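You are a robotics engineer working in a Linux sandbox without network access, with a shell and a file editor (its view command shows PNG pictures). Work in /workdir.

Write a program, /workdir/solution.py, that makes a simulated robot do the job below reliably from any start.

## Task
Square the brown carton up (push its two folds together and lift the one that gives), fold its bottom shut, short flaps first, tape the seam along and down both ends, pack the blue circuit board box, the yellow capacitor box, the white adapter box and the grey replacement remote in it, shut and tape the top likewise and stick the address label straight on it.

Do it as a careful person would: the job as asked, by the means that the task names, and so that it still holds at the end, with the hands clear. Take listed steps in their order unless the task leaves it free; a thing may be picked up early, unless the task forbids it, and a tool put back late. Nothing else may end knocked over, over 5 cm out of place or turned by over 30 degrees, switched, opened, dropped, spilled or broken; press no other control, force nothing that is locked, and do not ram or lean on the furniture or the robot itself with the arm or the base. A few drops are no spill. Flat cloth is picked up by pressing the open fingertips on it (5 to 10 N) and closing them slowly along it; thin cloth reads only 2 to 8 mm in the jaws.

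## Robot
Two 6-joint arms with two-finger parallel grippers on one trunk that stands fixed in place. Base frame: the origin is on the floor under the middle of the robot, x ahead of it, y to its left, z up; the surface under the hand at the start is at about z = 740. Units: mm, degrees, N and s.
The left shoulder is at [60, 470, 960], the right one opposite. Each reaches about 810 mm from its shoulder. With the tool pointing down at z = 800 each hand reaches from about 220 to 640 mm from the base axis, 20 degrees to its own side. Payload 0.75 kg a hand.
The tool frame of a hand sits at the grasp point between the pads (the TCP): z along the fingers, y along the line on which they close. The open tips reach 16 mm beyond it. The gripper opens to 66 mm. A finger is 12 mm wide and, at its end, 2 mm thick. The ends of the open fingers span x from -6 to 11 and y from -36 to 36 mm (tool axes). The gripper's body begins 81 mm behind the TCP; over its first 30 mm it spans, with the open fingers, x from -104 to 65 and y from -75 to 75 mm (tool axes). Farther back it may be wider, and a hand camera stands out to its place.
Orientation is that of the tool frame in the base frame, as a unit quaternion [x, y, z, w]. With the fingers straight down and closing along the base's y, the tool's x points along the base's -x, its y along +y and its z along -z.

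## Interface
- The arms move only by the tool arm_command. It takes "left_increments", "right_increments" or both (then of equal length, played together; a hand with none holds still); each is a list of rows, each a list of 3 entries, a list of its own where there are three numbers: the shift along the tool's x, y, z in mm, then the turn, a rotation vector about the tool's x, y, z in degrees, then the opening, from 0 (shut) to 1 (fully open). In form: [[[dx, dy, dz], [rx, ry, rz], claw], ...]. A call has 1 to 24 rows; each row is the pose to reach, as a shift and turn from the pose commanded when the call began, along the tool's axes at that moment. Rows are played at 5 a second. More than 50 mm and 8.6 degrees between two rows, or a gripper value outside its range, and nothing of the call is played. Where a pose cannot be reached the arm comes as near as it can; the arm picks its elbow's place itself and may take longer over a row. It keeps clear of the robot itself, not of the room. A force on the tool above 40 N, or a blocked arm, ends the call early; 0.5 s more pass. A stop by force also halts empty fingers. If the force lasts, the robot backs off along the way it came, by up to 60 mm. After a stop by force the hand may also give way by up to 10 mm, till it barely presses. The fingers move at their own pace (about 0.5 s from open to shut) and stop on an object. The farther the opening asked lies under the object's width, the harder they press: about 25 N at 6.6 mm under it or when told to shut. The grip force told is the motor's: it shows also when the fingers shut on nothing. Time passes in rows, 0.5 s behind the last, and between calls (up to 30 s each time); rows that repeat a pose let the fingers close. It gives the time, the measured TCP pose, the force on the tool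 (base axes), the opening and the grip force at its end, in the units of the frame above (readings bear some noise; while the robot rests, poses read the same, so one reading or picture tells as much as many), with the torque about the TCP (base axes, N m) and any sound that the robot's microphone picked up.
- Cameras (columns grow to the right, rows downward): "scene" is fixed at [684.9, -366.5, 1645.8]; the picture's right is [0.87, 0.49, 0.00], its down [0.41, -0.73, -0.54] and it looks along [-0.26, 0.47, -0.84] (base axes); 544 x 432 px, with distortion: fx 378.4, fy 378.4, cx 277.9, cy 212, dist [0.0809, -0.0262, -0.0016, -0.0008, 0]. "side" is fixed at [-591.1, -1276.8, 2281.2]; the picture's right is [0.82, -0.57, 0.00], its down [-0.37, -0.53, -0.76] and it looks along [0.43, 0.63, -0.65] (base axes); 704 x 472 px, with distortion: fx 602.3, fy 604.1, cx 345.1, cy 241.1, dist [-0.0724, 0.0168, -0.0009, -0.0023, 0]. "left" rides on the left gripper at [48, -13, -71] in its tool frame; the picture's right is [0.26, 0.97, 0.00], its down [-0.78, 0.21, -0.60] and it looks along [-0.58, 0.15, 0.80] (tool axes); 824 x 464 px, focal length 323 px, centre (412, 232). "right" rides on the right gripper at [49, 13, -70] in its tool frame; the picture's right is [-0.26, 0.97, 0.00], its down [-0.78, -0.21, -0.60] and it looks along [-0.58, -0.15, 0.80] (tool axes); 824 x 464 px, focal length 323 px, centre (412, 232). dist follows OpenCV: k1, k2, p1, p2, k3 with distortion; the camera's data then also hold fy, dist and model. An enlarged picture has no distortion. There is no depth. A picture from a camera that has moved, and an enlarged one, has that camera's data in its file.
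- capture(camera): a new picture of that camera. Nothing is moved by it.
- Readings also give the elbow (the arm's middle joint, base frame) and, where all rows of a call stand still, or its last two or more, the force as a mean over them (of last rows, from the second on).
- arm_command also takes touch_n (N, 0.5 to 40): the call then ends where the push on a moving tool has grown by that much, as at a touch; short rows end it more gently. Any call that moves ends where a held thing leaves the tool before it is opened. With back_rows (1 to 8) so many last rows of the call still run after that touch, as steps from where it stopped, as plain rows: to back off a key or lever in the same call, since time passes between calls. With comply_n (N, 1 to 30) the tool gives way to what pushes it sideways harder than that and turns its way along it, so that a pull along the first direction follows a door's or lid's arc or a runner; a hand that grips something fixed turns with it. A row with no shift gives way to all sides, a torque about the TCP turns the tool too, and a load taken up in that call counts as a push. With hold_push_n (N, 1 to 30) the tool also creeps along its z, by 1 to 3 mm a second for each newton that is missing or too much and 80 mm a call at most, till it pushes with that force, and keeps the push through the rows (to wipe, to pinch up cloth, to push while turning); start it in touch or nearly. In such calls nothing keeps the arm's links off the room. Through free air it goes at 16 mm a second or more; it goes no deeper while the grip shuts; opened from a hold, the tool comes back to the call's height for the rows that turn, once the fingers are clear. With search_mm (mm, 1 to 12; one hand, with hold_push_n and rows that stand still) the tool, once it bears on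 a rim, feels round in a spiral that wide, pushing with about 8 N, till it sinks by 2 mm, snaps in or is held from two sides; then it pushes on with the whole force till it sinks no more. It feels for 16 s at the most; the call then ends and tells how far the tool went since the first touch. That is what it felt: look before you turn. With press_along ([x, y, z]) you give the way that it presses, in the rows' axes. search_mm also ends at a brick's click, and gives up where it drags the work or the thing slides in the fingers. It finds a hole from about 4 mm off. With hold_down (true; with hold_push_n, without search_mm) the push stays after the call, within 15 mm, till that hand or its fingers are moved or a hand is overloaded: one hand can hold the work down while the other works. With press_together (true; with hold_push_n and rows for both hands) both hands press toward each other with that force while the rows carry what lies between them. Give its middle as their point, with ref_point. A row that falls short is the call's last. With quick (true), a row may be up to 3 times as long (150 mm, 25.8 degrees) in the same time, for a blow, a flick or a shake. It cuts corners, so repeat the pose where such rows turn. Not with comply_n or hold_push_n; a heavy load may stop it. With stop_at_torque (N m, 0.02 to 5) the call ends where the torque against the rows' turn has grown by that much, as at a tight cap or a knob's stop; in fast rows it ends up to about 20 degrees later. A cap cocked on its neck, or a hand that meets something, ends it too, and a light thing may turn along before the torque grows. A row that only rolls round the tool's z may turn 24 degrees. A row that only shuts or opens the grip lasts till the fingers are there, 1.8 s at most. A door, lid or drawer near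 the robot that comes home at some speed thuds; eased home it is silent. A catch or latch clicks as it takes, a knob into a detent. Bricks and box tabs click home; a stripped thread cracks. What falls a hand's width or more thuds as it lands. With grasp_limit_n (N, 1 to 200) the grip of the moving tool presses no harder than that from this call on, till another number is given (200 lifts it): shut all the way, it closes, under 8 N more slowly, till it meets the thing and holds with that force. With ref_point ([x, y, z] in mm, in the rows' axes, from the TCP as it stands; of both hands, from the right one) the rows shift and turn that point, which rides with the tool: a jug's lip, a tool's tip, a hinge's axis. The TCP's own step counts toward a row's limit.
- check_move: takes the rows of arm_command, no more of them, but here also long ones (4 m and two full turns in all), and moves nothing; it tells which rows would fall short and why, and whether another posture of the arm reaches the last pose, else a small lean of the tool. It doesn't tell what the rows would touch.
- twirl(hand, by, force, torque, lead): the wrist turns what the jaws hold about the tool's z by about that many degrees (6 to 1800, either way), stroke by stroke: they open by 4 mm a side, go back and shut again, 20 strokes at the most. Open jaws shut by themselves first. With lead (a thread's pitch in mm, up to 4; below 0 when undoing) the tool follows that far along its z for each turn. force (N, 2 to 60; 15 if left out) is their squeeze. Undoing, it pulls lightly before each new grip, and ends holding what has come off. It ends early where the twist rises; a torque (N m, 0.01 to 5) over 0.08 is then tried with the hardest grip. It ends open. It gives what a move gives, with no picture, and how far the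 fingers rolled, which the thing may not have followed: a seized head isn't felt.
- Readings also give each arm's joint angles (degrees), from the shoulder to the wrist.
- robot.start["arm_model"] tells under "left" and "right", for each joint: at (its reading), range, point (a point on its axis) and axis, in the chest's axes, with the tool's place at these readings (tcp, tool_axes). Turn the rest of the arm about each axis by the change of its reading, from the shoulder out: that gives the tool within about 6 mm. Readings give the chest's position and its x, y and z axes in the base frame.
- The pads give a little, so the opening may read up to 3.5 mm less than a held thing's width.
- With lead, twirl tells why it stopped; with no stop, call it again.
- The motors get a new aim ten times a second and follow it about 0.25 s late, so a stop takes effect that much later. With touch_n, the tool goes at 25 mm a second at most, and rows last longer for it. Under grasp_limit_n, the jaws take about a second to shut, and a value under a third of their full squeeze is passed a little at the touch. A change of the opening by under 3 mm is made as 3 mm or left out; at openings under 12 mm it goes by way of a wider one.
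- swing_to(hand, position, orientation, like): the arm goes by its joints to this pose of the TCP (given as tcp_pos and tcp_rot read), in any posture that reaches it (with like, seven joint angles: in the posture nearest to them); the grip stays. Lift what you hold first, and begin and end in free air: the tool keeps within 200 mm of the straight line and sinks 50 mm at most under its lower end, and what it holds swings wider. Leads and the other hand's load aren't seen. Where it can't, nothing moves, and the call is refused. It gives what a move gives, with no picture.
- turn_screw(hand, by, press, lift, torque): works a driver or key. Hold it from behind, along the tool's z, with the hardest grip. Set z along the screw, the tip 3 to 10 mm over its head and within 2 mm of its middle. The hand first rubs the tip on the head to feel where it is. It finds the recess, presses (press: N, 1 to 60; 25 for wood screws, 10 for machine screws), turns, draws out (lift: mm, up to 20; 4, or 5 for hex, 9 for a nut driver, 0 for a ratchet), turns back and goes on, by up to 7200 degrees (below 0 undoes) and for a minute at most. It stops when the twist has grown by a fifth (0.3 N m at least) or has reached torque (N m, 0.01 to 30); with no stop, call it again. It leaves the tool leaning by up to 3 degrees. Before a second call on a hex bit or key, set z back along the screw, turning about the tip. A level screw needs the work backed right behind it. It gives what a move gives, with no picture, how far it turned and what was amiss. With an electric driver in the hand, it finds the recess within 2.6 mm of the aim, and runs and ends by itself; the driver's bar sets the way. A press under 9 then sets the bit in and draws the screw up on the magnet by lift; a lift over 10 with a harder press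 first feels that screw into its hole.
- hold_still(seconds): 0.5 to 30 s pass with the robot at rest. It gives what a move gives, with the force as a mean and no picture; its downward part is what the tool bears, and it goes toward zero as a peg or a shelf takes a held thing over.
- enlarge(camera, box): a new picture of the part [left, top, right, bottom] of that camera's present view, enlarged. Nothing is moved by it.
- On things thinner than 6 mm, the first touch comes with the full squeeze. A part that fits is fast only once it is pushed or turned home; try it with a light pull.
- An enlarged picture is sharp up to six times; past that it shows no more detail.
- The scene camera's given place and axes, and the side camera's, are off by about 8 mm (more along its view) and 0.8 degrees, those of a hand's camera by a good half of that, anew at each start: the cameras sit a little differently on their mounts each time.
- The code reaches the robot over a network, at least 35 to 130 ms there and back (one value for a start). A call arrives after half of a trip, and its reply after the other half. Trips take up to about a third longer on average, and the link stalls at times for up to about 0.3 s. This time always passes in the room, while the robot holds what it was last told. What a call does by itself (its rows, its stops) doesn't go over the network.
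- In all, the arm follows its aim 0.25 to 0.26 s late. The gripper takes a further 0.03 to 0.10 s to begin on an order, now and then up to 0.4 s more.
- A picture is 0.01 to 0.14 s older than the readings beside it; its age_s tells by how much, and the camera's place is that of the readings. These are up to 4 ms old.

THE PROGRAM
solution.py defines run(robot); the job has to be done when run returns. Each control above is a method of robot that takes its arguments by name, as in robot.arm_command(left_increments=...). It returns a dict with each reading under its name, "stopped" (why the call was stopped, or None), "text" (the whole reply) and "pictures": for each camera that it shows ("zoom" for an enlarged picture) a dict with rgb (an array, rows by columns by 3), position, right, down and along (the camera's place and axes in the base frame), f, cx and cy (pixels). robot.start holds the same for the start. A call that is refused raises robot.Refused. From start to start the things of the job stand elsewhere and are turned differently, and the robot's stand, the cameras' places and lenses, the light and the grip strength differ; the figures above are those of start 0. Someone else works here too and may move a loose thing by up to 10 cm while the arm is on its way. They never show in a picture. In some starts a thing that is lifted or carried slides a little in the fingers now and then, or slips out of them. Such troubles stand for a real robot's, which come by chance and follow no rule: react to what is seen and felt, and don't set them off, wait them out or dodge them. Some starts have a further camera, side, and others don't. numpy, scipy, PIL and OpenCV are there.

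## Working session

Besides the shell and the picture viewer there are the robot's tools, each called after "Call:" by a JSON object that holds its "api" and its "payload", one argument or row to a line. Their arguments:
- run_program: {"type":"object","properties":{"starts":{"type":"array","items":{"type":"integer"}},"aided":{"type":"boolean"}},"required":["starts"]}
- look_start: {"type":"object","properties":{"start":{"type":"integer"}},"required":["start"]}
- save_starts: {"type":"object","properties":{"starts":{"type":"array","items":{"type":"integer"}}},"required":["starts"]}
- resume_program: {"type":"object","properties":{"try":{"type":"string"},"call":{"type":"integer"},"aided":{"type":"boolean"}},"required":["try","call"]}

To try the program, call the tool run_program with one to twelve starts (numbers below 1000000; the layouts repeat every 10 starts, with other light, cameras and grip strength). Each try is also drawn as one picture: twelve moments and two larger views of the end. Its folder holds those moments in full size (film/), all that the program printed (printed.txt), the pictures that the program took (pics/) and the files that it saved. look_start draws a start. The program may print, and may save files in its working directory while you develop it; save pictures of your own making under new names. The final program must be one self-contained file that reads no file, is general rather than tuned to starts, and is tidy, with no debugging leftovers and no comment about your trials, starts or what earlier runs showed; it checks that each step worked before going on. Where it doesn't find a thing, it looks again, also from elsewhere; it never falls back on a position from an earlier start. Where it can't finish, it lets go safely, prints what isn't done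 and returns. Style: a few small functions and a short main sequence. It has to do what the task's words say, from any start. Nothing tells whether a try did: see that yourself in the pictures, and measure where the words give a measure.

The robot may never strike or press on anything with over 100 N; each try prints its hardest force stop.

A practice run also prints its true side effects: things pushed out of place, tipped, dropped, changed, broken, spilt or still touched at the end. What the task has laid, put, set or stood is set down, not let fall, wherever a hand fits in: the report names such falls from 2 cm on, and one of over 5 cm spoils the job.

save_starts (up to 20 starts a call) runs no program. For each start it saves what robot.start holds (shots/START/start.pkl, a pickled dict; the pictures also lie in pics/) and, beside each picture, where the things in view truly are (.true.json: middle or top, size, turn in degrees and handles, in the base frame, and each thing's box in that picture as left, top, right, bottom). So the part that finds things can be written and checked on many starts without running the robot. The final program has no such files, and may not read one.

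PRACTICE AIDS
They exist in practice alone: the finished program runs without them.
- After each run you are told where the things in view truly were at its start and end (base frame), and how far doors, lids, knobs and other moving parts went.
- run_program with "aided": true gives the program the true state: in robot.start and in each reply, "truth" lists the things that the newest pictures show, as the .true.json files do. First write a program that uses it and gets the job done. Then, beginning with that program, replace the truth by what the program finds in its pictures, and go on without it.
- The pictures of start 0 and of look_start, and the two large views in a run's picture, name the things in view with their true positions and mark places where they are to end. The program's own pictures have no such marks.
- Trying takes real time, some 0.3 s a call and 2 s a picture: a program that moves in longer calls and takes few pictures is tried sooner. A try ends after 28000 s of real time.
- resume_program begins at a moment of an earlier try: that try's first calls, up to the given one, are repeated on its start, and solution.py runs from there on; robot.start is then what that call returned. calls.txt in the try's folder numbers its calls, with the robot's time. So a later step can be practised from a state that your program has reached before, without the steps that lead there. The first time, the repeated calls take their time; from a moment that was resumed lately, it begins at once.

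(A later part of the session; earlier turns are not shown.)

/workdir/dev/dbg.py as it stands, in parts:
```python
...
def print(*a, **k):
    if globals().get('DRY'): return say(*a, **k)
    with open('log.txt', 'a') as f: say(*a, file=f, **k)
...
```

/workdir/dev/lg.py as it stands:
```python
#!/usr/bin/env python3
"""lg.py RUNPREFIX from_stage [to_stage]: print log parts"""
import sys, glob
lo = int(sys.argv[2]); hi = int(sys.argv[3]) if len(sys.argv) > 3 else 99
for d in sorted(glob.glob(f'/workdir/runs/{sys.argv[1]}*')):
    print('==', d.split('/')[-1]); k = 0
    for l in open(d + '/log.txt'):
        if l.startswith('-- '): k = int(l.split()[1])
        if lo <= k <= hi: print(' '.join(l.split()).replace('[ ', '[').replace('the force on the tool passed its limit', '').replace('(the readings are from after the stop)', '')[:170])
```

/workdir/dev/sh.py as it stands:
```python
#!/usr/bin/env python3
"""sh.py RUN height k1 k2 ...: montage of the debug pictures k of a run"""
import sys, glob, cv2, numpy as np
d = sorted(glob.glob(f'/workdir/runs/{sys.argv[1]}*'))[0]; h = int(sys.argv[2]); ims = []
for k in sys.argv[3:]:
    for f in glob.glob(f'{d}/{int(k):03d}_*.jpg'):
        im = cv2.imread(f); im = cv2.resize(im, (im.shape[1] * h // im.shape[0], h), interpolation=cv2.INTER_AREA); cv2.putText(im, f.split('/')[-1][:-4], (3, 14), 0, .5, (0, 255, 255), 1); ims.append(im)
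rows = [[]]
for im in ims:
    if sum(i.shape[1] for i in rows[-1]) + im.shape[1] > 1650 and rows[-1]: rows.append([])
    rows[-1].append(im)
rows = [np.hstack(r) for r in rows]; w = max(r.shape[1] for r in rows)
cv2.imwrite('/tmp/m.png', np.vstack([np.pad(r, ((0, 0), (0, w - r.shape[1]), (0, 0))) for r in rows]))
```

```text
truly, at the end (base frame, mm): brown carton middle [459.0, 43.0, 792.0], turned -180.0 degrees; blue circuit board box middle [456.0, 121.0, 756.0], turned -90.0 degrees; brown carton inside top [459.0, 120.0, 748.0], turned -180.0 degrees; yellow capacitor box middle [526.0, 124.0, 762.0], turned -92.0 degrees; white adapter box middle [385.0, 126.0, 764.0], turned -90.0 degrees; grey replacement remote middle [467.0, 110.0, 789.0], turned 175.0 degrees; address label middle [458.0, 87.0, 845.0], turned -91.0 degrees; brown carton back top flap middle [453.0, 159.0, 843.0], turned to 90.1 degrees (shut 90.0, open 0.0); green polish jar middle [322.0, -538.0, 769.0], turned -90.0 degrees; red screen brush middle [318.0, -478.0, 785.0], turned -90.0 degrees; brown carton right top flap middle [382.0, 121.0, 839.0], turned to 89.9 degrees (shut 90.0, open 0.0); brown carton back wall middle [453.0, 197.0, 792.0], turned to 92.3 degrees (shut 90.0, open 0.0); brown carton front top flap middle [459.0, 81.0, 843.0], turned to 90.2 degrees (shut 90.0, open 0.0); brown carton left top flap middle [530.0, 119.0, 839.0], turned to 89.9 degrees (shut 90.0, open 0.0); brown carton right wall middle [344.0, 120.0, 792.0], turned to 87.7 degrees (shut 90.0, open 0.0); brown carton back bottom flap middle [453.0, 159.0, 742.0], turned to 90.0 degrees (shut 90.0, open 0.0)
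truly, parts that move: brown carton back bottom flap turns from 90 (shut) to 0 (open) degrees: 0 at the start, -2.6 to 90.4 on the way, 90 at the end; brown carton right bottom flap turns from 90 (shut) to 0 (open) degrees: -0 at the start, -0 to 153.1 on the way, 89.7 at the end; brown carton back wall turns from 90 (shut) to 0 (open) degrees: 178 at the start, 45 to 178 on the way, 92.3 at the end; brown carton right wall turns from 90 (shut) to 0 (open) degrees: 2 at the start, 2 to 135 on the way, 87.7 at the end; brown carton front bottom flap turns from 90 (shut) to 0 (open) degrees: 0 at the start, -1.5 to 90.4 on the way, 90 at the end; brown carton left bottom flap turns from 90 (shut) to 0 (open) degrees: 0 at the start, -0.4 to 150 on the way, 89.7 at the end; brown carton back top flap turns from 90 (shut) to 0 (open) degrees: 0 at the start, -95.9 to 90.8 on the way, 90.1 at the end; brown carton right top flap turns from 90 (shut) to 0 (open) degrees: -0 at the start, -70.5 to 119.9 on the way, 89.9 at the end

start 35: the program ran to its end; ended at 2152 s after 1035 calls; force stops 0; side effects: none; picture: runs/075_start35/film.png
truly, at the start (base frame, mm): brown carton middle [492.0, 212.0, 742.0], turned -87.0 degrees; blue circuit board box middle [491.0, 544.0, 753.0], turned 179.0 degrees; brown carton inside top [448.0, 209.0, 818.0], turned -87.0 degrees; yellow capacitor box middle [354.0, 436.0, 755.0], turned 43.0 degrees; white adapter box middle [509.0, 400.0, 757.0], turned -35.0 degrees; grey replacement remote middle [486.0, -249.0, 749.0], turned -179.0 degrees; address label middle [654.0, 465.0, 815.0], turned -111.0 degrees; brown carton back bottom flap middle [411.0, 57.0, 751.0], turned to 0.0 degrees (shut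 90.0, open 0.0); brown carton right bottom flap middle [417.0, 22.0, 744.0], turned to -0.0 degrees (shut 90.0, open 0.0); brown carton front bottom flap middle [403.0, 207.0, 742.0], turned to 0.0 degrees (shut 90.0, open 0.0); brown carton back wall middle [500.0, 62.0, 751.0], turned to 178.0 degrees (shut 90.0, open 0.0); red tape gun middle [462.0, -118.0, 769.0], turned 9.0 degrees; brown carton left bottom flap middle [405.0, 242.0, 748.0], turned to 0.0 degrees (shut 90.0, open 0.0); brown carton left wall middle [490.0, 247.0, 748.0], turned to 2.0 degrees (shut 90.0, open 0.0); brown carton back top flap middle [588.0, 66.0, 751.0], turned to 0.0 degrees (shut 90.0, open 0.0); brown carton right top flap middle [586.0, 31.0, 744.0], turned to -0.0 degrees (shut 90.0, open 0.0)
truly, at the end (base frame, mm): brown carton middle [457.0, 44.0, 792.0], turned 180.0 degrees; blue circuit board box middle [455.0, 126.0, 756.0], turned 90.0 degrees; brown carton inside top [457.0, 120.0, 748.0], turned 180.0 degrees; yellow capacitor box middle [523.0, 127.0, 762.0], turned 89.0 degrees; white adapter box middle [384.0, 126.0, 764.0], turned -92.0 degrees; grey replacement remote middle [460.0, 113.0, 789.0], turned -180.0 degrees; address label middle [456.0, 88.0, 845.0], turned -92.0 degrees; brown carton back top flap middle [452.0, 159.0, 843.0], turned to 90.0 degrees (shut 90.0, open 0.0); green polish jar middle [322.0, -538.0, 769.0], turned -90.0 degrees; brown carton right top flap middle [381.0, 122.0, 839.0], turned to 89.9 degrees (shut 90.0, open 0.0); red screen brush middle [318.0, -478.0, 785.0], turned -90.0 degrees; brown carton back wall middle [452.0, 197.0, 792.0], turned to 92.4 degrees (shut 90.0, open 0.0); brown carton front top flap middle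 [457.0, 82.0, 843.0], turned to 90.2 degrees (shut 90.0, open 0.0); brown carton left top flap middle [528.0, 118.0, 839.0], turned to 89.9 degrees (shut 90.0, open 0.0); brown carton right wall middle [343.0, 121.0, 792.0], turned to 87.6 degrees (shut 90.0, open 0.0); brown carton back bottom flap middle [452.0, 159.0, 742.0], turned to 90.0 degrees (shut 90.0, open 0.0)
truly, parts that move: brown carton back bottom flap turns from 90 (shut) to 0 (open) degrees: 0 at the start, -2.5 to 90.4 on the way, 90 at the end; brown carton right bottom flap turns from 90 (shut) to 0 (open) degrees: -0 at the start, -0 to 152.6 on the way, 89.7 at the end; brown carton front bottom flap turns from 90 (shut) to 0 (open) degrees: 0 at the start, -1.5 to 90.4 on the way, 90 at the end; brown carton back wall turns from 90 (shut) to 0 (open) degrees: 178 at the start, 45 to 178 on the way, 92.4 at the end; brown carton left bottom flap turns from 90 (shut) to 0 (open) degrees: 0 at the start, -0.4 to 145.9 on the way, 89.7 at the end; brown carton left wall turns from 90 (shut) to 0 (open) degrees: 2 at the start, 2 to 135 on the way, 87.6 at the end; brown carton back top flap turns from 90 (shut) to 0 (open) degrees: 0 at the start, -94.8 to 90.3 on the way, 90 at the end; brown carton right top flap turns from 90 (shut) to 0 (open) degrees: -0 at the start, -68.5 to 119.8 on the way, 89.9 at the end

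start 33: the program ran to its end; ended at 2267 s after 1118 calls; force stops 0; side effects: none; picture: runs/075_start33/film.png
truly, at the start (base frame, mm): brown carton middle [421.0, 206.0, 742.0], turned -83.0 degrees; blue circuit board box middle [353.0, 543.0, 753.0], turned 30.0 degrees; brown carton inside top [376.0, 201.0, 818.0], turned -83.0 degrees; yellow capacitor box middle [340.0, 414.0, 755.0], turned -103.0 degrees; white adapter box middle [496.0, 416.0, 757.0], turned -49.0 degrees; grey replacement remote middle [451.0, -303.0, 749.0], turned -15.0 degrees; address label middle [614.0, 496.0, 815.0], turned -73.0 degrees; brown carton back bottom flap middle [350.0, 47.0, 751.0], turned to 0.0 degrees (shut 90.0, open 0.0); brown carton back wall middle [438.0, 58.0, 751.0], turned to 178.0 degrees (shut 90.0, open 0.0); brown carton right wall middle [442.0, 23.0, 744.0], turned to 2.0 degrees (shut 90.0, open 0.0); brown carton front bottom flap middle [332.0, 196.0, 742.0], turned to 0.0 degrees (shut 90.0, open 0.0); brown carton left bottom flap middle [332.0, 231.0, 748.0], turned to 0.0 degrees (shut 90.0, open 0.0); brown carton back top flap middle [526.0, 68.0, 751.0], turned to 0.0 degrees (shut 90.0, open 0.0); red tape gun middle [466.0, -152.0, 769.0], turned 0.0 degrees; brown carton left wall middle [417.0, 241.0, 748.0], turned to 2.0 degrees (shut 90.0, open 0.0); brown carton front top flap middle [509.0, 217.0, 742.0], turned to 0.0 degrees (shut 90.0, open 0.0)
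truly, at the end (base frame, mm): brown carton middle [450.0, 40.0, 792.0], turned -180.0 degrees; blue circuit board box middle [447.0, 122.0, 756.0], turned 91.0 degrees; brown carton inside top [450.0, 117.0, 748.0], turned -180.0 degrees; yellow capacitor box middle [522.0, 121.0, 762.0], turned -89.0 degrees; white adapter box middle [516.0, 422.0, 757.0], turned -66.0 degrees; grey replacement remote middle [440.0, 108.0, 781.0], turned 0.0 degrees; address label middle [453.0, 86.0, 845.0], turned -91.0 degrees; brown carton back top flap middle [445.0, 156.0, 843.0], turned to 90.1 degrees (shut 90.0, open 0.0); green polish jar middle [322.0, -538.0, 769.0], turned -90.0 degrees; red screen brush middle [318.0, -478.0, 785.0], turned -90.0 degrees; brown carton right top flap middle [374.0, 118.0, 839.0], turned to 89.9 degrees (shut 90.0, open 0.0); brown carton back wall middle [445.0, 194.0, 792.0], turned to 92.1 degrees (shut 90.0, open 0.0); brown carton front top flap middle [450.0, 78.0, 843.0], turned to 90.2 degrees (shut 90.0, open 0.0); brown carton left top flap middle [521.0, 116.0, 839.0], turned to 89.9 degrees (shut 90.0, open 0.0); brown carton right wall middle [336.0, 117.0, 792.0], turned to 87.9 degrees (shut 90.0, open 0.0); brown carton back bottom flap middle [445.0, 156.0, 742.0], turned to 90.0 degrees (shut 90.0, open 0.0)
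truly, parts that move: brown carton back bottom flap turns from 90 (shut) to 0 (open) degrees: 0 at the start, -2.8 to 90.4 on the way, 90 at the end; brown carton back wall turns from 90 (shut) to 0 (open) degrees: 178 at the start, 45 to 178 on the way, 92.1 at the end; brown carton right wall turns from 90 (shut) to 0 (open) degrees: 2 at the start, 2 to 135 on the way, 87.9 at the end; brown carton front bottom flap turns from 90 (shut) to 0 (open) degrees: 0 at the start, -1.5 to 90.4 on the way, 90 at the end; brown carton left bottom flap turns from 90 (shut) to 0 (open) degrees: 0 at the start, 0 to 150.3 on the way, 89.7 at the end; brown carton back top flap turns from 90 (shut) to 0 (open) degrees: 0 at the start, -92.8 to 90.3 on the way, 90.1 at the end; brown carton left wall turns from 90 (shut) to 0 (open) degrees: 2 at the start, 2 to 135 on the way, 87.9 at the end; brown carton front top flap turns from 90 (shut) to 0 (open) degrees: 0 at the start, -95.4 to 90.3 on the way, 90.2 at the end

start 39: the program ran to its end; ended at 2976 s after 852 calls; force stops 0; side effects: so gun is still touched; picture: runs/075_start39/film.png
truly, at the start (base frame, mm): brown carton middle [502.0, 215.0, 742.0], turned -90.0 degrees; blue circuit board box middle [363.0, 502.0, 753.0], turned -114.0 degrees; brown carton inside top [457.0, 215.0, 818.0], turned -90.0 degrees; yellow capacitor box middle [492.0, 550.0, 755.0], turned -37.0 degrees; white adapter box middle [484.0, 421.0, 757.0], turned -75.0 degrees; grey replacement remote middle [468.0, -314.0, 749.0], turned 9.0 degrees; address label middle [672.0, 475.0, 815.0], turned -90.0 degrees; brown carton back bottom flap middle [413.0, 65.0, 751.0], turned to 0.0 degrees (shut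 90.0, open 0.0); brown carton right bottom flap middle [417.0, 30.0, 744.0], turned to -0.0 degrees (shut 90.0, open 0.0); brown carton back wall middle [502.0, 65.0, 751.0], turned to 178.0 degrees (shut 90.0, open 0.0); brown carton right wall middle [502.0, 30.0, 744.0], turned to 2.0 degrees (shut 90.0, open 0.0); brown carton front bottom flap middle [413.0, 215.0, 742.0], turned to 0.0 degrees (shut 90.0, open 0.0); brown carton left bottom flap middle [417.0, 250.0, 748.0], turned to 0.0 degrees (shut 90.0, open 0.0); red tape gun middle [511.0, -140.0, 769.0], turned 0.0 degrees; brown carton right top flap middle [587.0, 30.0, 744.0], turned to -0.0 degrees (shut 90.0, open 0.0); brown carton back top flap middle [591.0, 65.0, 751.0], turned to 0.0 degrees (shut 90.0, open 0.0)
truly, at the end (base frame, mm): brown carton middle [472.0, 32.0, 742.0], turned -93.0 degrees; blue circuit board box middle [363.0, 502.0, 753.0], turned -114.0 degrees; brown carton inside top [428.0, 35.0, 818.0], turned -93.0 degrees; yellow capacitor box middle [492.0, 550.0, 755.0], turned -37.0 degrees; white adapter box middle [484.0, 421.0, 757.0], turned -75.0 degrees; grey replacement remote middle [468.0, -314.0, 749.0], turned 9.0 degrees; address label middle [672.0, 475.0, 815.0], turned -90.0 degrees; brown carton left bottom flap middle [394.0, 148.0, 819.0], turned to -0.1 degrees (shut 90.0, open 0.0); green polish jar middle [372.0, -538.0, 769.0], turned -90.0 degrees; red screen brush middle [368.0, -478.0, 785.0], turned -90.0 degrees; brown carton left wall middle [479.0, 143.0, 819.0], turned to 89.1 degrees (shut 90.0, open 0.0); brown carton back bottom flap middle [383.0, 35.0, 895.0], turned to 0.1 degrees (shut 90.0, open 0.0); brown carton back wall middle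 [472.0, 30.0, 895.0], turned to 90.9 degrees (shut 90.0, open 0.0); brown carton left top flap middle [563.0, 138.0, 819.0], turned to -0.1 degrees (shut 90.0, open 0.0); brown carton back top flap middle [561.0, 25.0, 895.0], turned to 0.1 degrees (shut 90.0, open 0.0); brown carton front bottom flap middle [384.0, 37.0, 742.0], turned to 0.3 degrees (shut 90.0, open 0.0)
truly, parts that move: brown carton back bottom flap turns from 90 (shut) to 0 (open) degrees: 0 at the start, 0 to 0.1 on the way, 0.1 at the end; brown carton right bottom flap turns from 90 (shut) to 0 (open) degrees: -0 at the start, -0 to 0.1 on the way, 0.1 at the end; brown carton back wall turns from 90 (shut) to 0 (open) degrees: 178 at the start, 45 to 178 on the way, 90.9 at the end; brown carton right wall turns from 90 (shut) to 0 (open) degrees: 2 at the start, 2 to 135 on the way, 89.1 at the end; brown carton front bottom flap turns from 90 (shut) to 0 (open) degrees: 0 at the start, 0 to 0.4 on the way, 0.3 at the end; brown carton left bottom flap turns from 90 (shut) to 0 (open) degrees: 0 at the start, -0.1 to 0 on the way, -0.1 at the end; brown carton right top flap turns from 90 (shut) to 0 (open) degrees: -0 at the start, -0 to 0.1 on the way, 0.1 at the end; brown carton back top flap turns from 90 (shut) to 0 (open) degrees: 0 at the start, 0 to 0.1 on the way, 0.1 at the end
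TROUBLE at stage 4 2975.6 given up []

start 31: the program ran to its end; ended at 2019 s after 908 calls; force stops 0; side effects: none; picture: runs/075_start31/film.png
truly, at the start (base frame, mm): brown carton middle [434.0, 219.0, 742.0], turned -74.0 degrees; blue circuit board box middle [374.0, 432.0, 753.0], turned -88.0 degrees; brown carton inside top [391.0, 206.0, 818.0], turned -74.0 degrees; yellow capacitor box middle [481.0, 403.0, 755.0], turned 22.0 degrees; white adapter box middle [512.0, 499.0, 757.0], turned 14.0 degrees; grey replacement remote middle [482.0, -283.0, 749.0], turned -173.0 degrees; address label middle [688.0, 493.0, 815.0], turned -123.0 degrees; brown carton back bottom flap middle [391.0, 50.0, 751.0], turned to 0.0 degrees (shut 90.0, open 0.0); brown carton front bottom flap middle [349.0, 194.0, 742.0], turned to 0.0 degrees (shut 90.0, open 0.0); brown carton back wall middle [477.0, 75.0, 751.0], turned to 178.0 degrees (shut 90.0, open 0.0); brown carton right wall middle [487.0, 41.0, 744.0], turned to 2.0 degrees (shut 90.0, open 0.0); brown carton left bottom flap middle [343.0, 228.0, 748.0], turned to 0.0 degrees (shut 90.0, open 0.0); brown carton left wall middle [424.0, 253.0, 748.0], turned to 2.0 degrees (shut 90.0, open 0.0); red tape gun middle [497.0, -148.0, 769.0], turned 11.0 degrees; brown carton back top flap middle [562.0, 100.0, 751.0], turned to 0.0 degrees (shut 90.0, open 0.0); brown carton left top flap middle [506.0, 277.0, 748.0], turned to 0.0 degrees (shut 90.0, open 0.0)
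truly, at the end (base frame, mm): brown carton middle [453.0, 47.0, 792.0], turned 180.0 degrees; blue circuit board box middle [449.0, 128.0, 756.0], turned -90.0 degrees; brown carton inside top [453.0, 124.0, 748.0], turned 180.0 degrees; yellow capacitor box middle [519.0, 122.0, 762.0], turned -90.0 degrees; white adapter box middle [378.0, 124.0, 764.0], turned -94.0 degrees; grey replacement remote middle [459.0, 115.0, 789.0], turned 180.0 degrees; address label middle [449.0, 92.0, 845.0], turned -91.0 degrees; brown carton back top flap middle [447.0, 163.0, 843.0], turned to 90.1 degrees (shut 90.0, open 0.0); brown carton right top flap middle [376.0, 126.0, 839.0], turned to 89.9 degrees (shut 90.0, open 0.0); brown carton back wall middle [447.0, 201.0, 792.0], turned to 92.4 degrees (shut 90.0, open 0.0); green polish jar middle [372.0, -538.0, 769.0], turned -90.0 degrees; red screen brush middle [368.0, -478.0, 785.0], turned -90.0 degrees; brown carton front top flap middle [453.0, 86.0, 843.0], turned to 90.2 degrees (shut 90.0, open 0.0); brown carton left top flap middle [523.0, 123.0, 839.0], turned to 89.9 degrees (shut 90.0, open 0.0); brown carton right wall middle [338.0, 124.0, 792.0], turned to 87.6 degrees (shut 90.0, open 0.0); brown carton back bottom flap middle [447.0, 163.0, 742.0], turned to 90.0 degrees (shut 90.0, open 0.0)
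truly, parts that move: brown carton back bottom flap turns from 90 (shut) to 0 (open) degrees: 0 at the start, -2.6 to 90.5 on the way, 90 at the end; brown carton front bottom flap turns from 90 (shut) to 0 (open) degrees: 0 at the start, -1.5 to 90.5 on the way, 90 at the end; brown carton back wall turns from 90 (shut) to 0 (open) degrees: 178 at the start, 45 to 178 on the way, 92.4 at the end; brown carton right wall turns from 90 (shut) to 0 (open) degrees: 2 at the start, 2 to 135 on the way, 87.6 at the end; brown carton left bottom flap turns from 90 (shut) to 0 (open) degrees: 0 at the start, -0.5 to 147.9 on the way, 89.7 at the end; brown carton left wall turns from 90 (shut) to 0 (open) degrees: 2 at the start, 2 to 135 on the way, 87.6 at the end; brown carton back top flap turns from 90 (shut) to 0 (open) degrees: 0 at the start, -92.3 to 90.8 on the way, 90.1 at the end; brown carton left top flap turns from 90 (shut) to 0 (open) degrees: 0 at the start, -70.4 to 122.4 on the way, 89.9 at the end
```

```bash
cd /workdir/dev; ./lg.py 075_start34 12 12 | cut -c1-130 | head -32; ./lg.py 075_start39 2 4 | cut -c1-170 | head -24
```

```text
== 075_start34
-- 12 pack
100 1283s box [386.4 25.8 -19.9 91.9 -34.6 -33.3 -42.4 -44. ] q0.86 3 | c[360 -44 792]y161t90 lb90 w88 fb90 bb90 lt-32 rb90 ft-48 
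101 1291s white box_r200 [497.9 505. 773.6 272.1] q0.84 1 | white [491 510 757]y-87.0t0
102 1291s white box_r200 [496.3 504.1 775.9 272.1] q0.95 1 | white [491 510 757]y-87.0t0
103 1291s white box_r200 [479.9 500.1 786.3 272.2] q0.70 1 | white [491 510 757]y-87.0t0
104 1304s white box_r110 [496.7 503.5 772.3 272.5] q0.74 1 | white [491 510 757]y-87.0t0
105 1308s white box_r110 [496.5 503. 771.6 272. ] q0.51 1 | white [491 510 757]y-87.0t0
106 1314s white box_r110 [404.9 509.7 772.8 22.6] q0.42 1 | white [491 510 757]y-87.0t0
107 1319s white box_r110 [496.1 504.3 774.1 272.4] q0.83 1 | white [491 510 757]y-87.0t0
108 1323s white box_r110 [496. 502.9 772.1 271.6] q0.61 1 | white [491 510 757]y-87.0t0
109 1329s white box_r110 [486.1 505.5 782.4 272. ] q0.69 1 | white [491 510 757]y-87.0t0
110 1338s white box_r200 [497.5 504.7 774.6 272.4] q0.79 1 | white [491 510 757]y-87.0t0
111 1338s white box_r200 [496.9 503.7 777.4 272.4] q0.80 1 | white [491 510 757]y-87.0t0
112 1338s white box_r200 [503.3 501. 786. 93.4] q0.65 1 | white [491 510 757]y-87.0t0
113 1351s white box_r110 [496.6 503.5 772.5 272.5] q0.73 1 | white [491 510 757]y-87.0t0
114 1356s white box_r110 [496.8 502.4 770.9 271.8] q0.49 1 | white [491 510 757]y-87.0t0
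115 1361s white box_r110 [496.5 504.5 774.1 272.4] q0.84 1 | white [491 510 757]y-87.0t0
116 1366s white box_r110 [496.2 503.3 772.5 271.7] q0.59 1 | white [491 510 757]y-87.0t0
117 1372s white box_r110 [603.3 571.4 793.7 211.8] q0.67 1 | white [491 510 757]y-87.0t0
118 1381s white box_r200 [497.2 505.4 774. 272.1] q0.83 1 | white [491 510 757]y-87.0t0
119 1381s white box_r200 [494.9 504.5 776.2 272.2] q0.96 1 | white [491 510 757]y-87.0t0
120 1381s white box_r200 [475. 500.5 786.6 272.2] q0.71 1 | white [491 510 757]y-87.0t0
121 1395s white box_r110 [496.8 503.5 772.4 272.5] q0.73 1 | white [491 510 757]y-87.0t0
122 1400s white box_r110 [497. 502.5 771.2 271.8] q0.51 1 | white [491 510 757]y-87.0t0
123 1405s white box_r110 [469.9 439.3 774.4 70.8] q0.42 1 | white [491 510 757]y-87.0t0
124 1410s white box_r110 [496.3 504.3 774. 272.6] q0.83 1 | white [491 510 757]y-87.0t0
125 1415s white box_r110 [496.2 503.6 772.7 271.7] q0.61 1 | white [491 510 757]y-87.0t0
126 1421s white box_r110 [486.1 505.7 782.2 272.1] q0.66 1 | white [491 510 757]y-87.0t0
127 1431s white box_r200 [499.3 502.8 772.7 269.7] q0.51 1 | white [491 510 757]y-87.0t0
128 1431s white box_r200 [499.5 495. 772.9 87.9] q0.66 1 | white [491 510 757]y-87.0t0
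129 1431s white box_r200 [497.3 491.6 787.8 90.4] q0.61 1 | white [491 510 757]y-87.0t0
== 075_start39
-- 2 level_bench
7 221s lying [498.8 220.6 742.9 90.4 2.4] q0.99 3 | c[502 215 742]y-90t0 w2
-- 3 open_carton
8 221s lying [497.9 217. 740.1 90.3 4.3] q0.99 3 | c[502 215 742]y-90t0 w2
9 221s lying [497.9 221.3 740.1 90.7 2.4] q0.99 3 | c[502 215 742]y-90t0 w2
10 254s lying [458. 145.4 739.8 91.5 2.3] q0.99 3 | c[461 138 742]y-89t0 w2
11 274s lying [444.8 129.5 739.5 92.7 2.2] q0.99 3 | c[449 121 742]y-88t0 w2
12 297s push l:e[0 1 0]F[-7 18 13]w52 r:e[1 2 0]F[-5 -18 4]w53 w2
13 302s lift l:e[0 0 0]F[-6 12 12]w52 r:e[3 1 8]F[2 -7 1]w53 w43
14 306s up l:e[3 -2 1]F[0 8 8]w53 r:e[0 5 13]F[-6 -8 4]w52 w90
15 321s lying [445. 143.6 739.8 93.2 29.4] q0.99 3 | c[448 136 742]y-87t0 w29
-- 4 square_carton
16 321s lying [444.4 140.8 739.8 93.3 29.7] q0.99 3 | c[448 136 742]y-87t0 w29
17 356s 88 l:e[-3 -8 4]F[0 1 2]w53 r:e[-9 8 -5]F[-7 -8 1]w66 w98
18 358s 90 l:e[-4 -8 2]F[0 2 3]w53 r:e[-10 10 -2]F[0 -1 16]w66 w101
19 364s 135 l:e[1 0 3]F[1 0 -4]w53 r:e[1 -3 3]F[-8 -10 17]w65 c[450 29 742]y-92t0 w135
20 458s lying [448.6 52.7 739.6 87.6 83. ] q0.98 3 | c[450 35 742]y-92t0 w89
21 487s 88 l:e[0 -1 -2]F[1 0 5]w53 r:e[-3 -1 -2]F[5 4 -2]w66 w91
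22 488s 90 l:e[-1 -1 -2]F[0 1 6]w53 r:e[-6 5 0]F[2 -2 16]w66 w94
23 494s 135 l:e[0 -1 -1]F[0 -1 -3]w53 r:e[2 -6 2]F[-9 -12 19]w65 c[457 26 742]y-91t0 w135
24 588s lying [454.6 49.3 739.2 88.5 84.2] q0.98 3 | c[456 29 742]y-92t0 w92
25 618s 88 l:e[1 -2 -1]F[2 0 -4]w53 r:e[-1 3 -1]F[6 6 -2]w66 w94
26 619s 90 l:e[1 -2 -2]F[3 0 -3]w53 r:e[-7 8 0]F[2 -2 16]w66 w96
```

```bash
cd /workdir/runs; grep -E "RAISE|STOP|WITHDRAW F" 075_*/log.txt | cut -c5-150 | sort | uniq -c | sort -k2,2 | head -40
```

```text
      1 start26/log.txt:RAISE the blue box has caught on its way into the carton ['_run_module_as_main', '_run_code', 'pack']
      1 start26/log.txt:RAISE the tape is not seen all along the seam and down both ends ['_run_module_as_main', '_run_code', 'shut_and_tape']
      1 start33/log.txt:RAISE the white box is nowhere to be had ['_run_module_as_main', '_run_code', 'pack', 'pick', 'sightings']
      1 start34/log.txt:RAISE stopped in row 7 (left hand): the held thing left the tool ['_run_code', 'pack', 'pick', 'go', 'move']
      1 start34/log.txt:RAISE the white box is nowhere to be had ['_run_module_as_main', '_run_code', 'pack', 'pick', 'sightings']
      1 start34/log.txt:STOP 1197.3 stopped in row 7 (left hand): the held thing left the tool; the commanded pose is now the measured one
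      1 start35/log.txt:RAISE stopped in row 7 (left hand): the held thing left the tool ['_run_code', 'pack', 'pick', 'go', 'move']
      1 start35/log.txt:STOP 1095.0 stopped in row 7 (left hand): the held thing left the tool; the commanded pose is now the measured one
      1 start37/log.txt:RAISE given up ['_run_module_as_main', '_run_code']
      4 start37/log.txt:RAISE the white box is nowhere to be had ['_run_module_as_main', '_run_code', 'pack', 'pick', 'sightings']
      1 start37/log.txt:STOP 341.9 stopped in row 14 (right hand): the force on the tool passed its limit at 40 N (the readings are from after the stop); 
      1 start37/log.txt:STOP 345.0 stopped in row 4 (right hand): the force on the tool passed its limit at 42 N (the readings are from after the stop); t
      1 start39/log.txt:RAISE given up ['_run_module_as_main', '_run_code']
      4 start39/log.txt:RAISE the carton does not stay square ['_run_module_as_main', '_run_code', 'square_carton', 'tries']
```

```bash
cd /workdir/dev; ./sh.py 075_start34 330 101 104 105 106 109; cp /tmp/m.png /tmp/m1.png; ./sh.py 075_start39 330 16 20 24; grep -h " lying " ../runs/075_start39/log.txt | tail -22 | cut -c1-100 | head -12
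```

```text
11 274s lying [444.8 129.5 739.5  92.7   2.2] q0.99 3 | c[449 121 742]y-88t0 w2
15 321s lying [445.  143.6 739.8  93.2  29.4] q0.99 3 | c[448 136 742]y-87t0 w29
16 321s lying [444.4 140.8 739.8  93.3  29.7] q0.99 3 | c[448 136 742]y-87t0 w29
20 458s lying [448.6  52.7 739.6  87.6  83. ] q0.98 3 | c[450  35 742]y-92t0 w89
24 588s lying [454.6  49.3 739.2  88.5  84.2] q0.98 3 | c[456  29 742]y-92t0 w92
28 719s lying [460.3  53.3 739.6  86.7  83.5] q0.98 3 | c[460  33 742]y-92t0 w90
32 849s lying [464.6  49.3 739.   86.6  85.9] q0.98 3 | c[465  30 742]y-92t0 w92
37 990s lying [464.4  46.6 739.4  86.1  85.2] q0.98 3 | c[465  30 742]y-92t0 w91
41 1120s lying [464.4  49.6 739.3  86.7  85.2] q0.99 3 | c[464  32 742]y-92t0 w91
45 1250s lying [464.4  52.5 739.4  86.4  85.8] q0.99 3 | c[465  34 742]y-92t0 w92
49 1381s lying [466.5  50.3 739.2  85.7  84. ] q0.98 3 | c[467  34 742]y-93t0 w89
53 1512s lying [468.8  50.4 739.2  86.2  84.7] q0.99 3 | c[469  33 742]y-92t0 w90
```

View /tmp/m1.png

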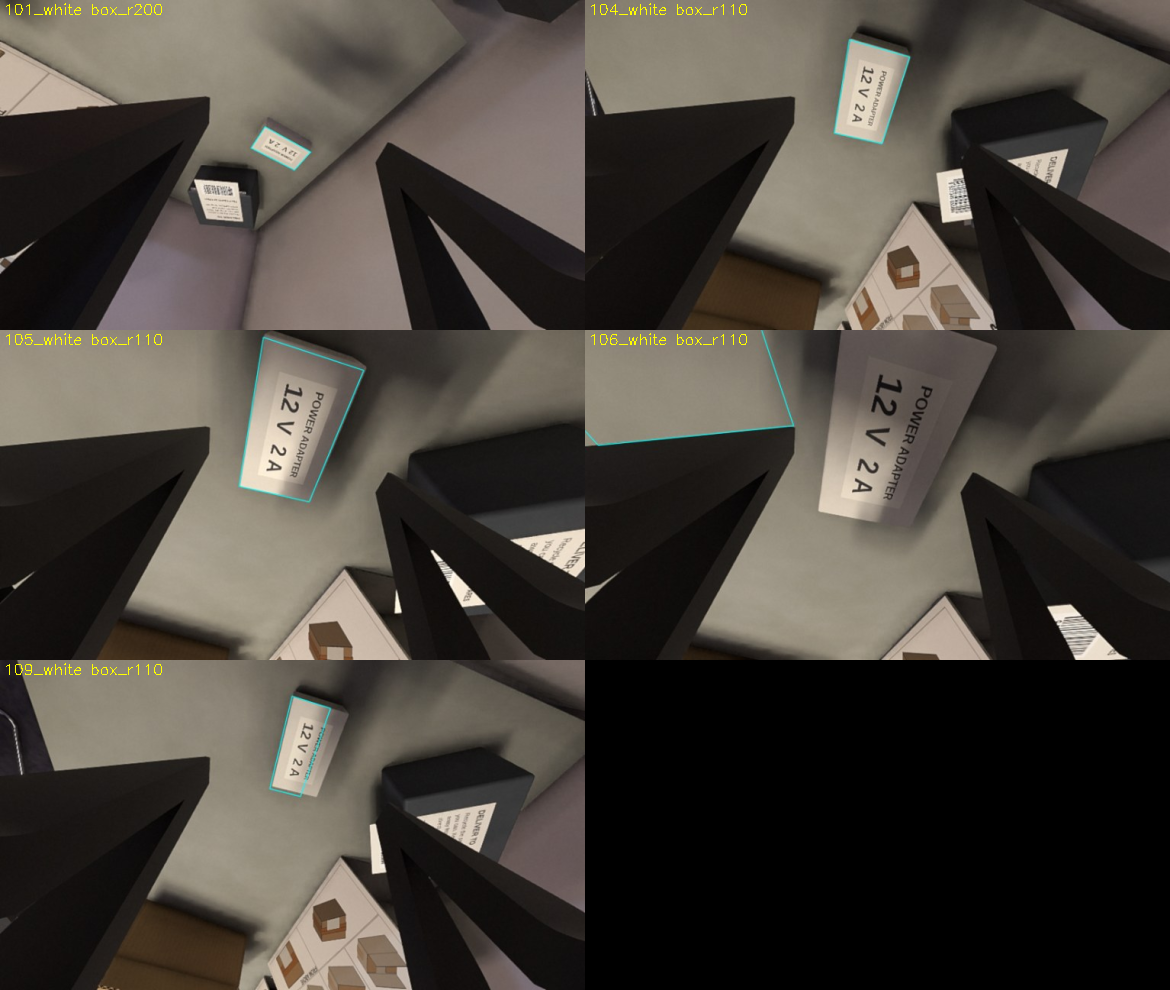

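View /tmp/m.png

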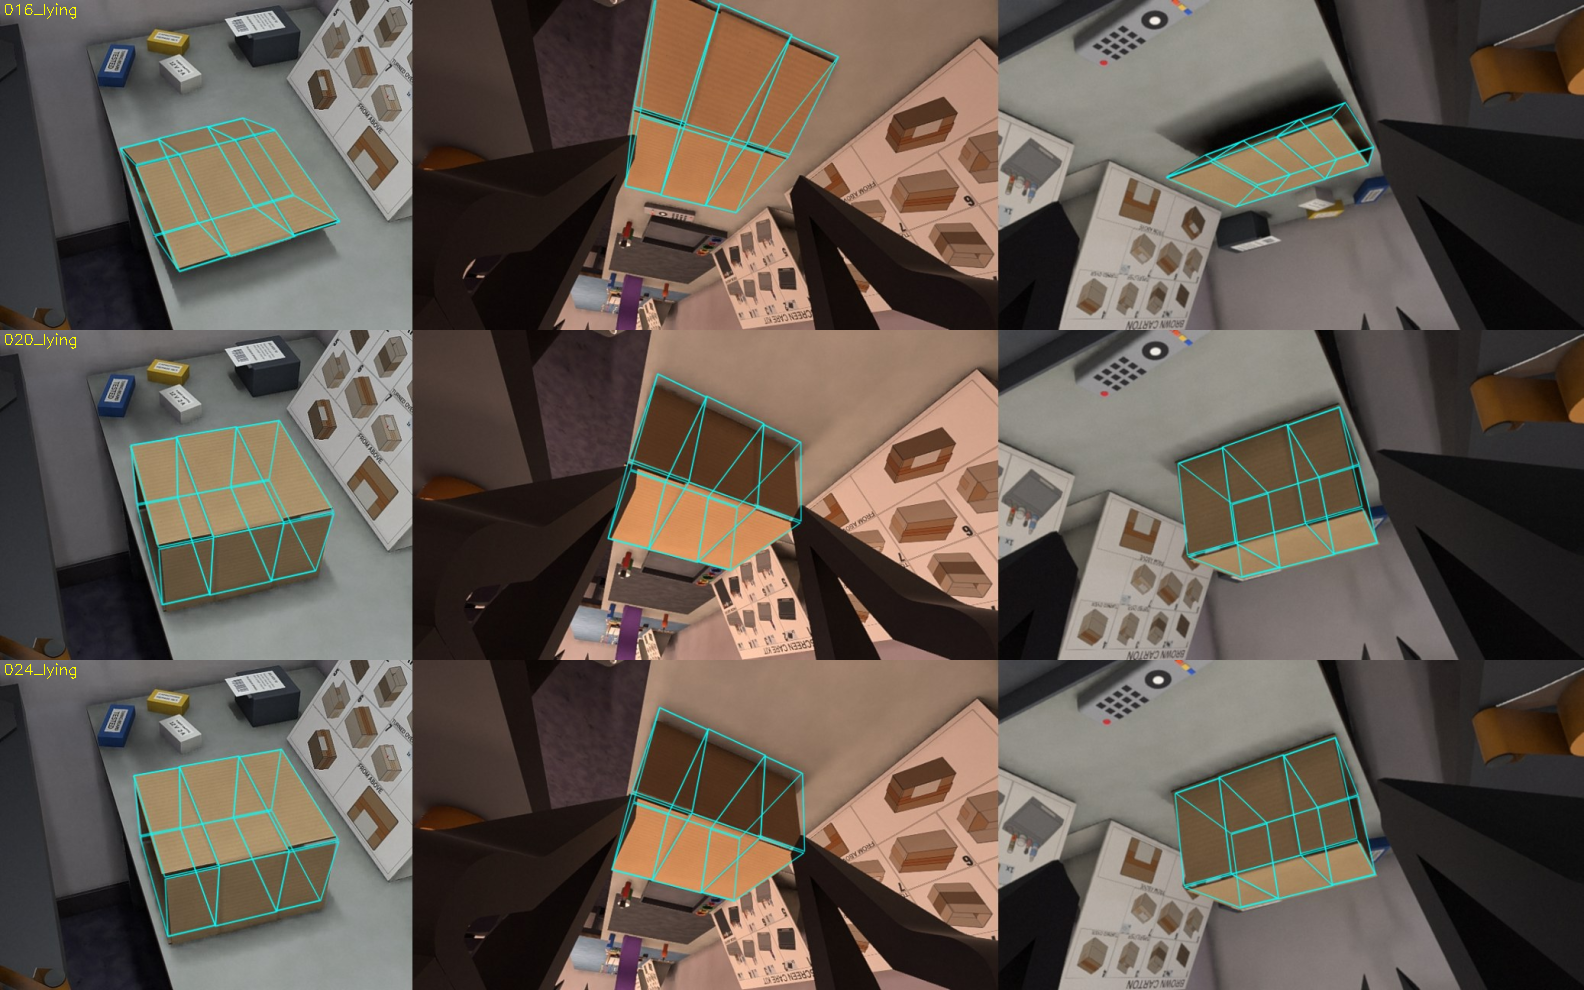

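```bash
cd /workdir/dev; cat > t13.py <<'EOF'
import re, glob, numpy as np
for d in sorted(glob.glob('/workdir/runs/07[1-5]*')):
    last = {}; n = {}
    for l in open(d + '/log.txt'):
        m = re.match(r'(\d+) (\d+)s (\w+)( box)?_r(\d+) .*\| \w+ ?\w?\[(.*?)\]y(\S+?)t(\d+)', l)
        g = re.match(r'(\d+) (\d+)s grasp .*w(\d+) .*(blue c|yellow|white |grey r)\[(.*?)\]y(\S+?)t(\d+)', l)
        if m: name, tag, p = m[3][:4], 'r' + m[5], np.array(m[6].split(), float)
        elif g: name, tag, p = g[4][:4].replace('grey', 'remo'), 'grasp w' + g[3], np.array(g[5].split(), float)
        else: continue
        if name not in ('blue', 'yell', 'whit', 'remo') or tag in ('r25', 'r80'): continue
        n[name] = n.get(name, 0) + 1 if tag != 'r200' else 0
        if name in last and np.linalg.norm(p[:2] - last[name][:2]) > 12: print(d[14:], l.split()[0], name, tag, 'look', n[name], last[name], p)
        last[name] = p
EOF
python3 t13.py
```

```text
071_start17 78 yell grasp w0 look 3 [385. 432. 755.] [443. 512. 755.]
071_start19 87 remo grasp w66 look 3 [ 468. -314.  749.] [ 427. -231.  749.]
072_start28 82 whit grasp w0 look 3 [513. 410. 757.] [465. 327. 757.]
073_start32 150 remo grasp w66 look 3 [ 469. -316.  749.] [ 525. -255.  749.]
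073_start37 123 whit grasp w0 look 3 [535. 427. 757.] [537. 379. 771.]
075_start28 70 blue r110 look 2 [409. 531. 753.] [454. 562. 753.]
075_start28 71 blue r110 look 3 [454. 562. 753.] [464. 569. 753.]
075_start32 141 remo r110 look 3 [ 469. -316.  749.] [ 523. -320.  749.]
```

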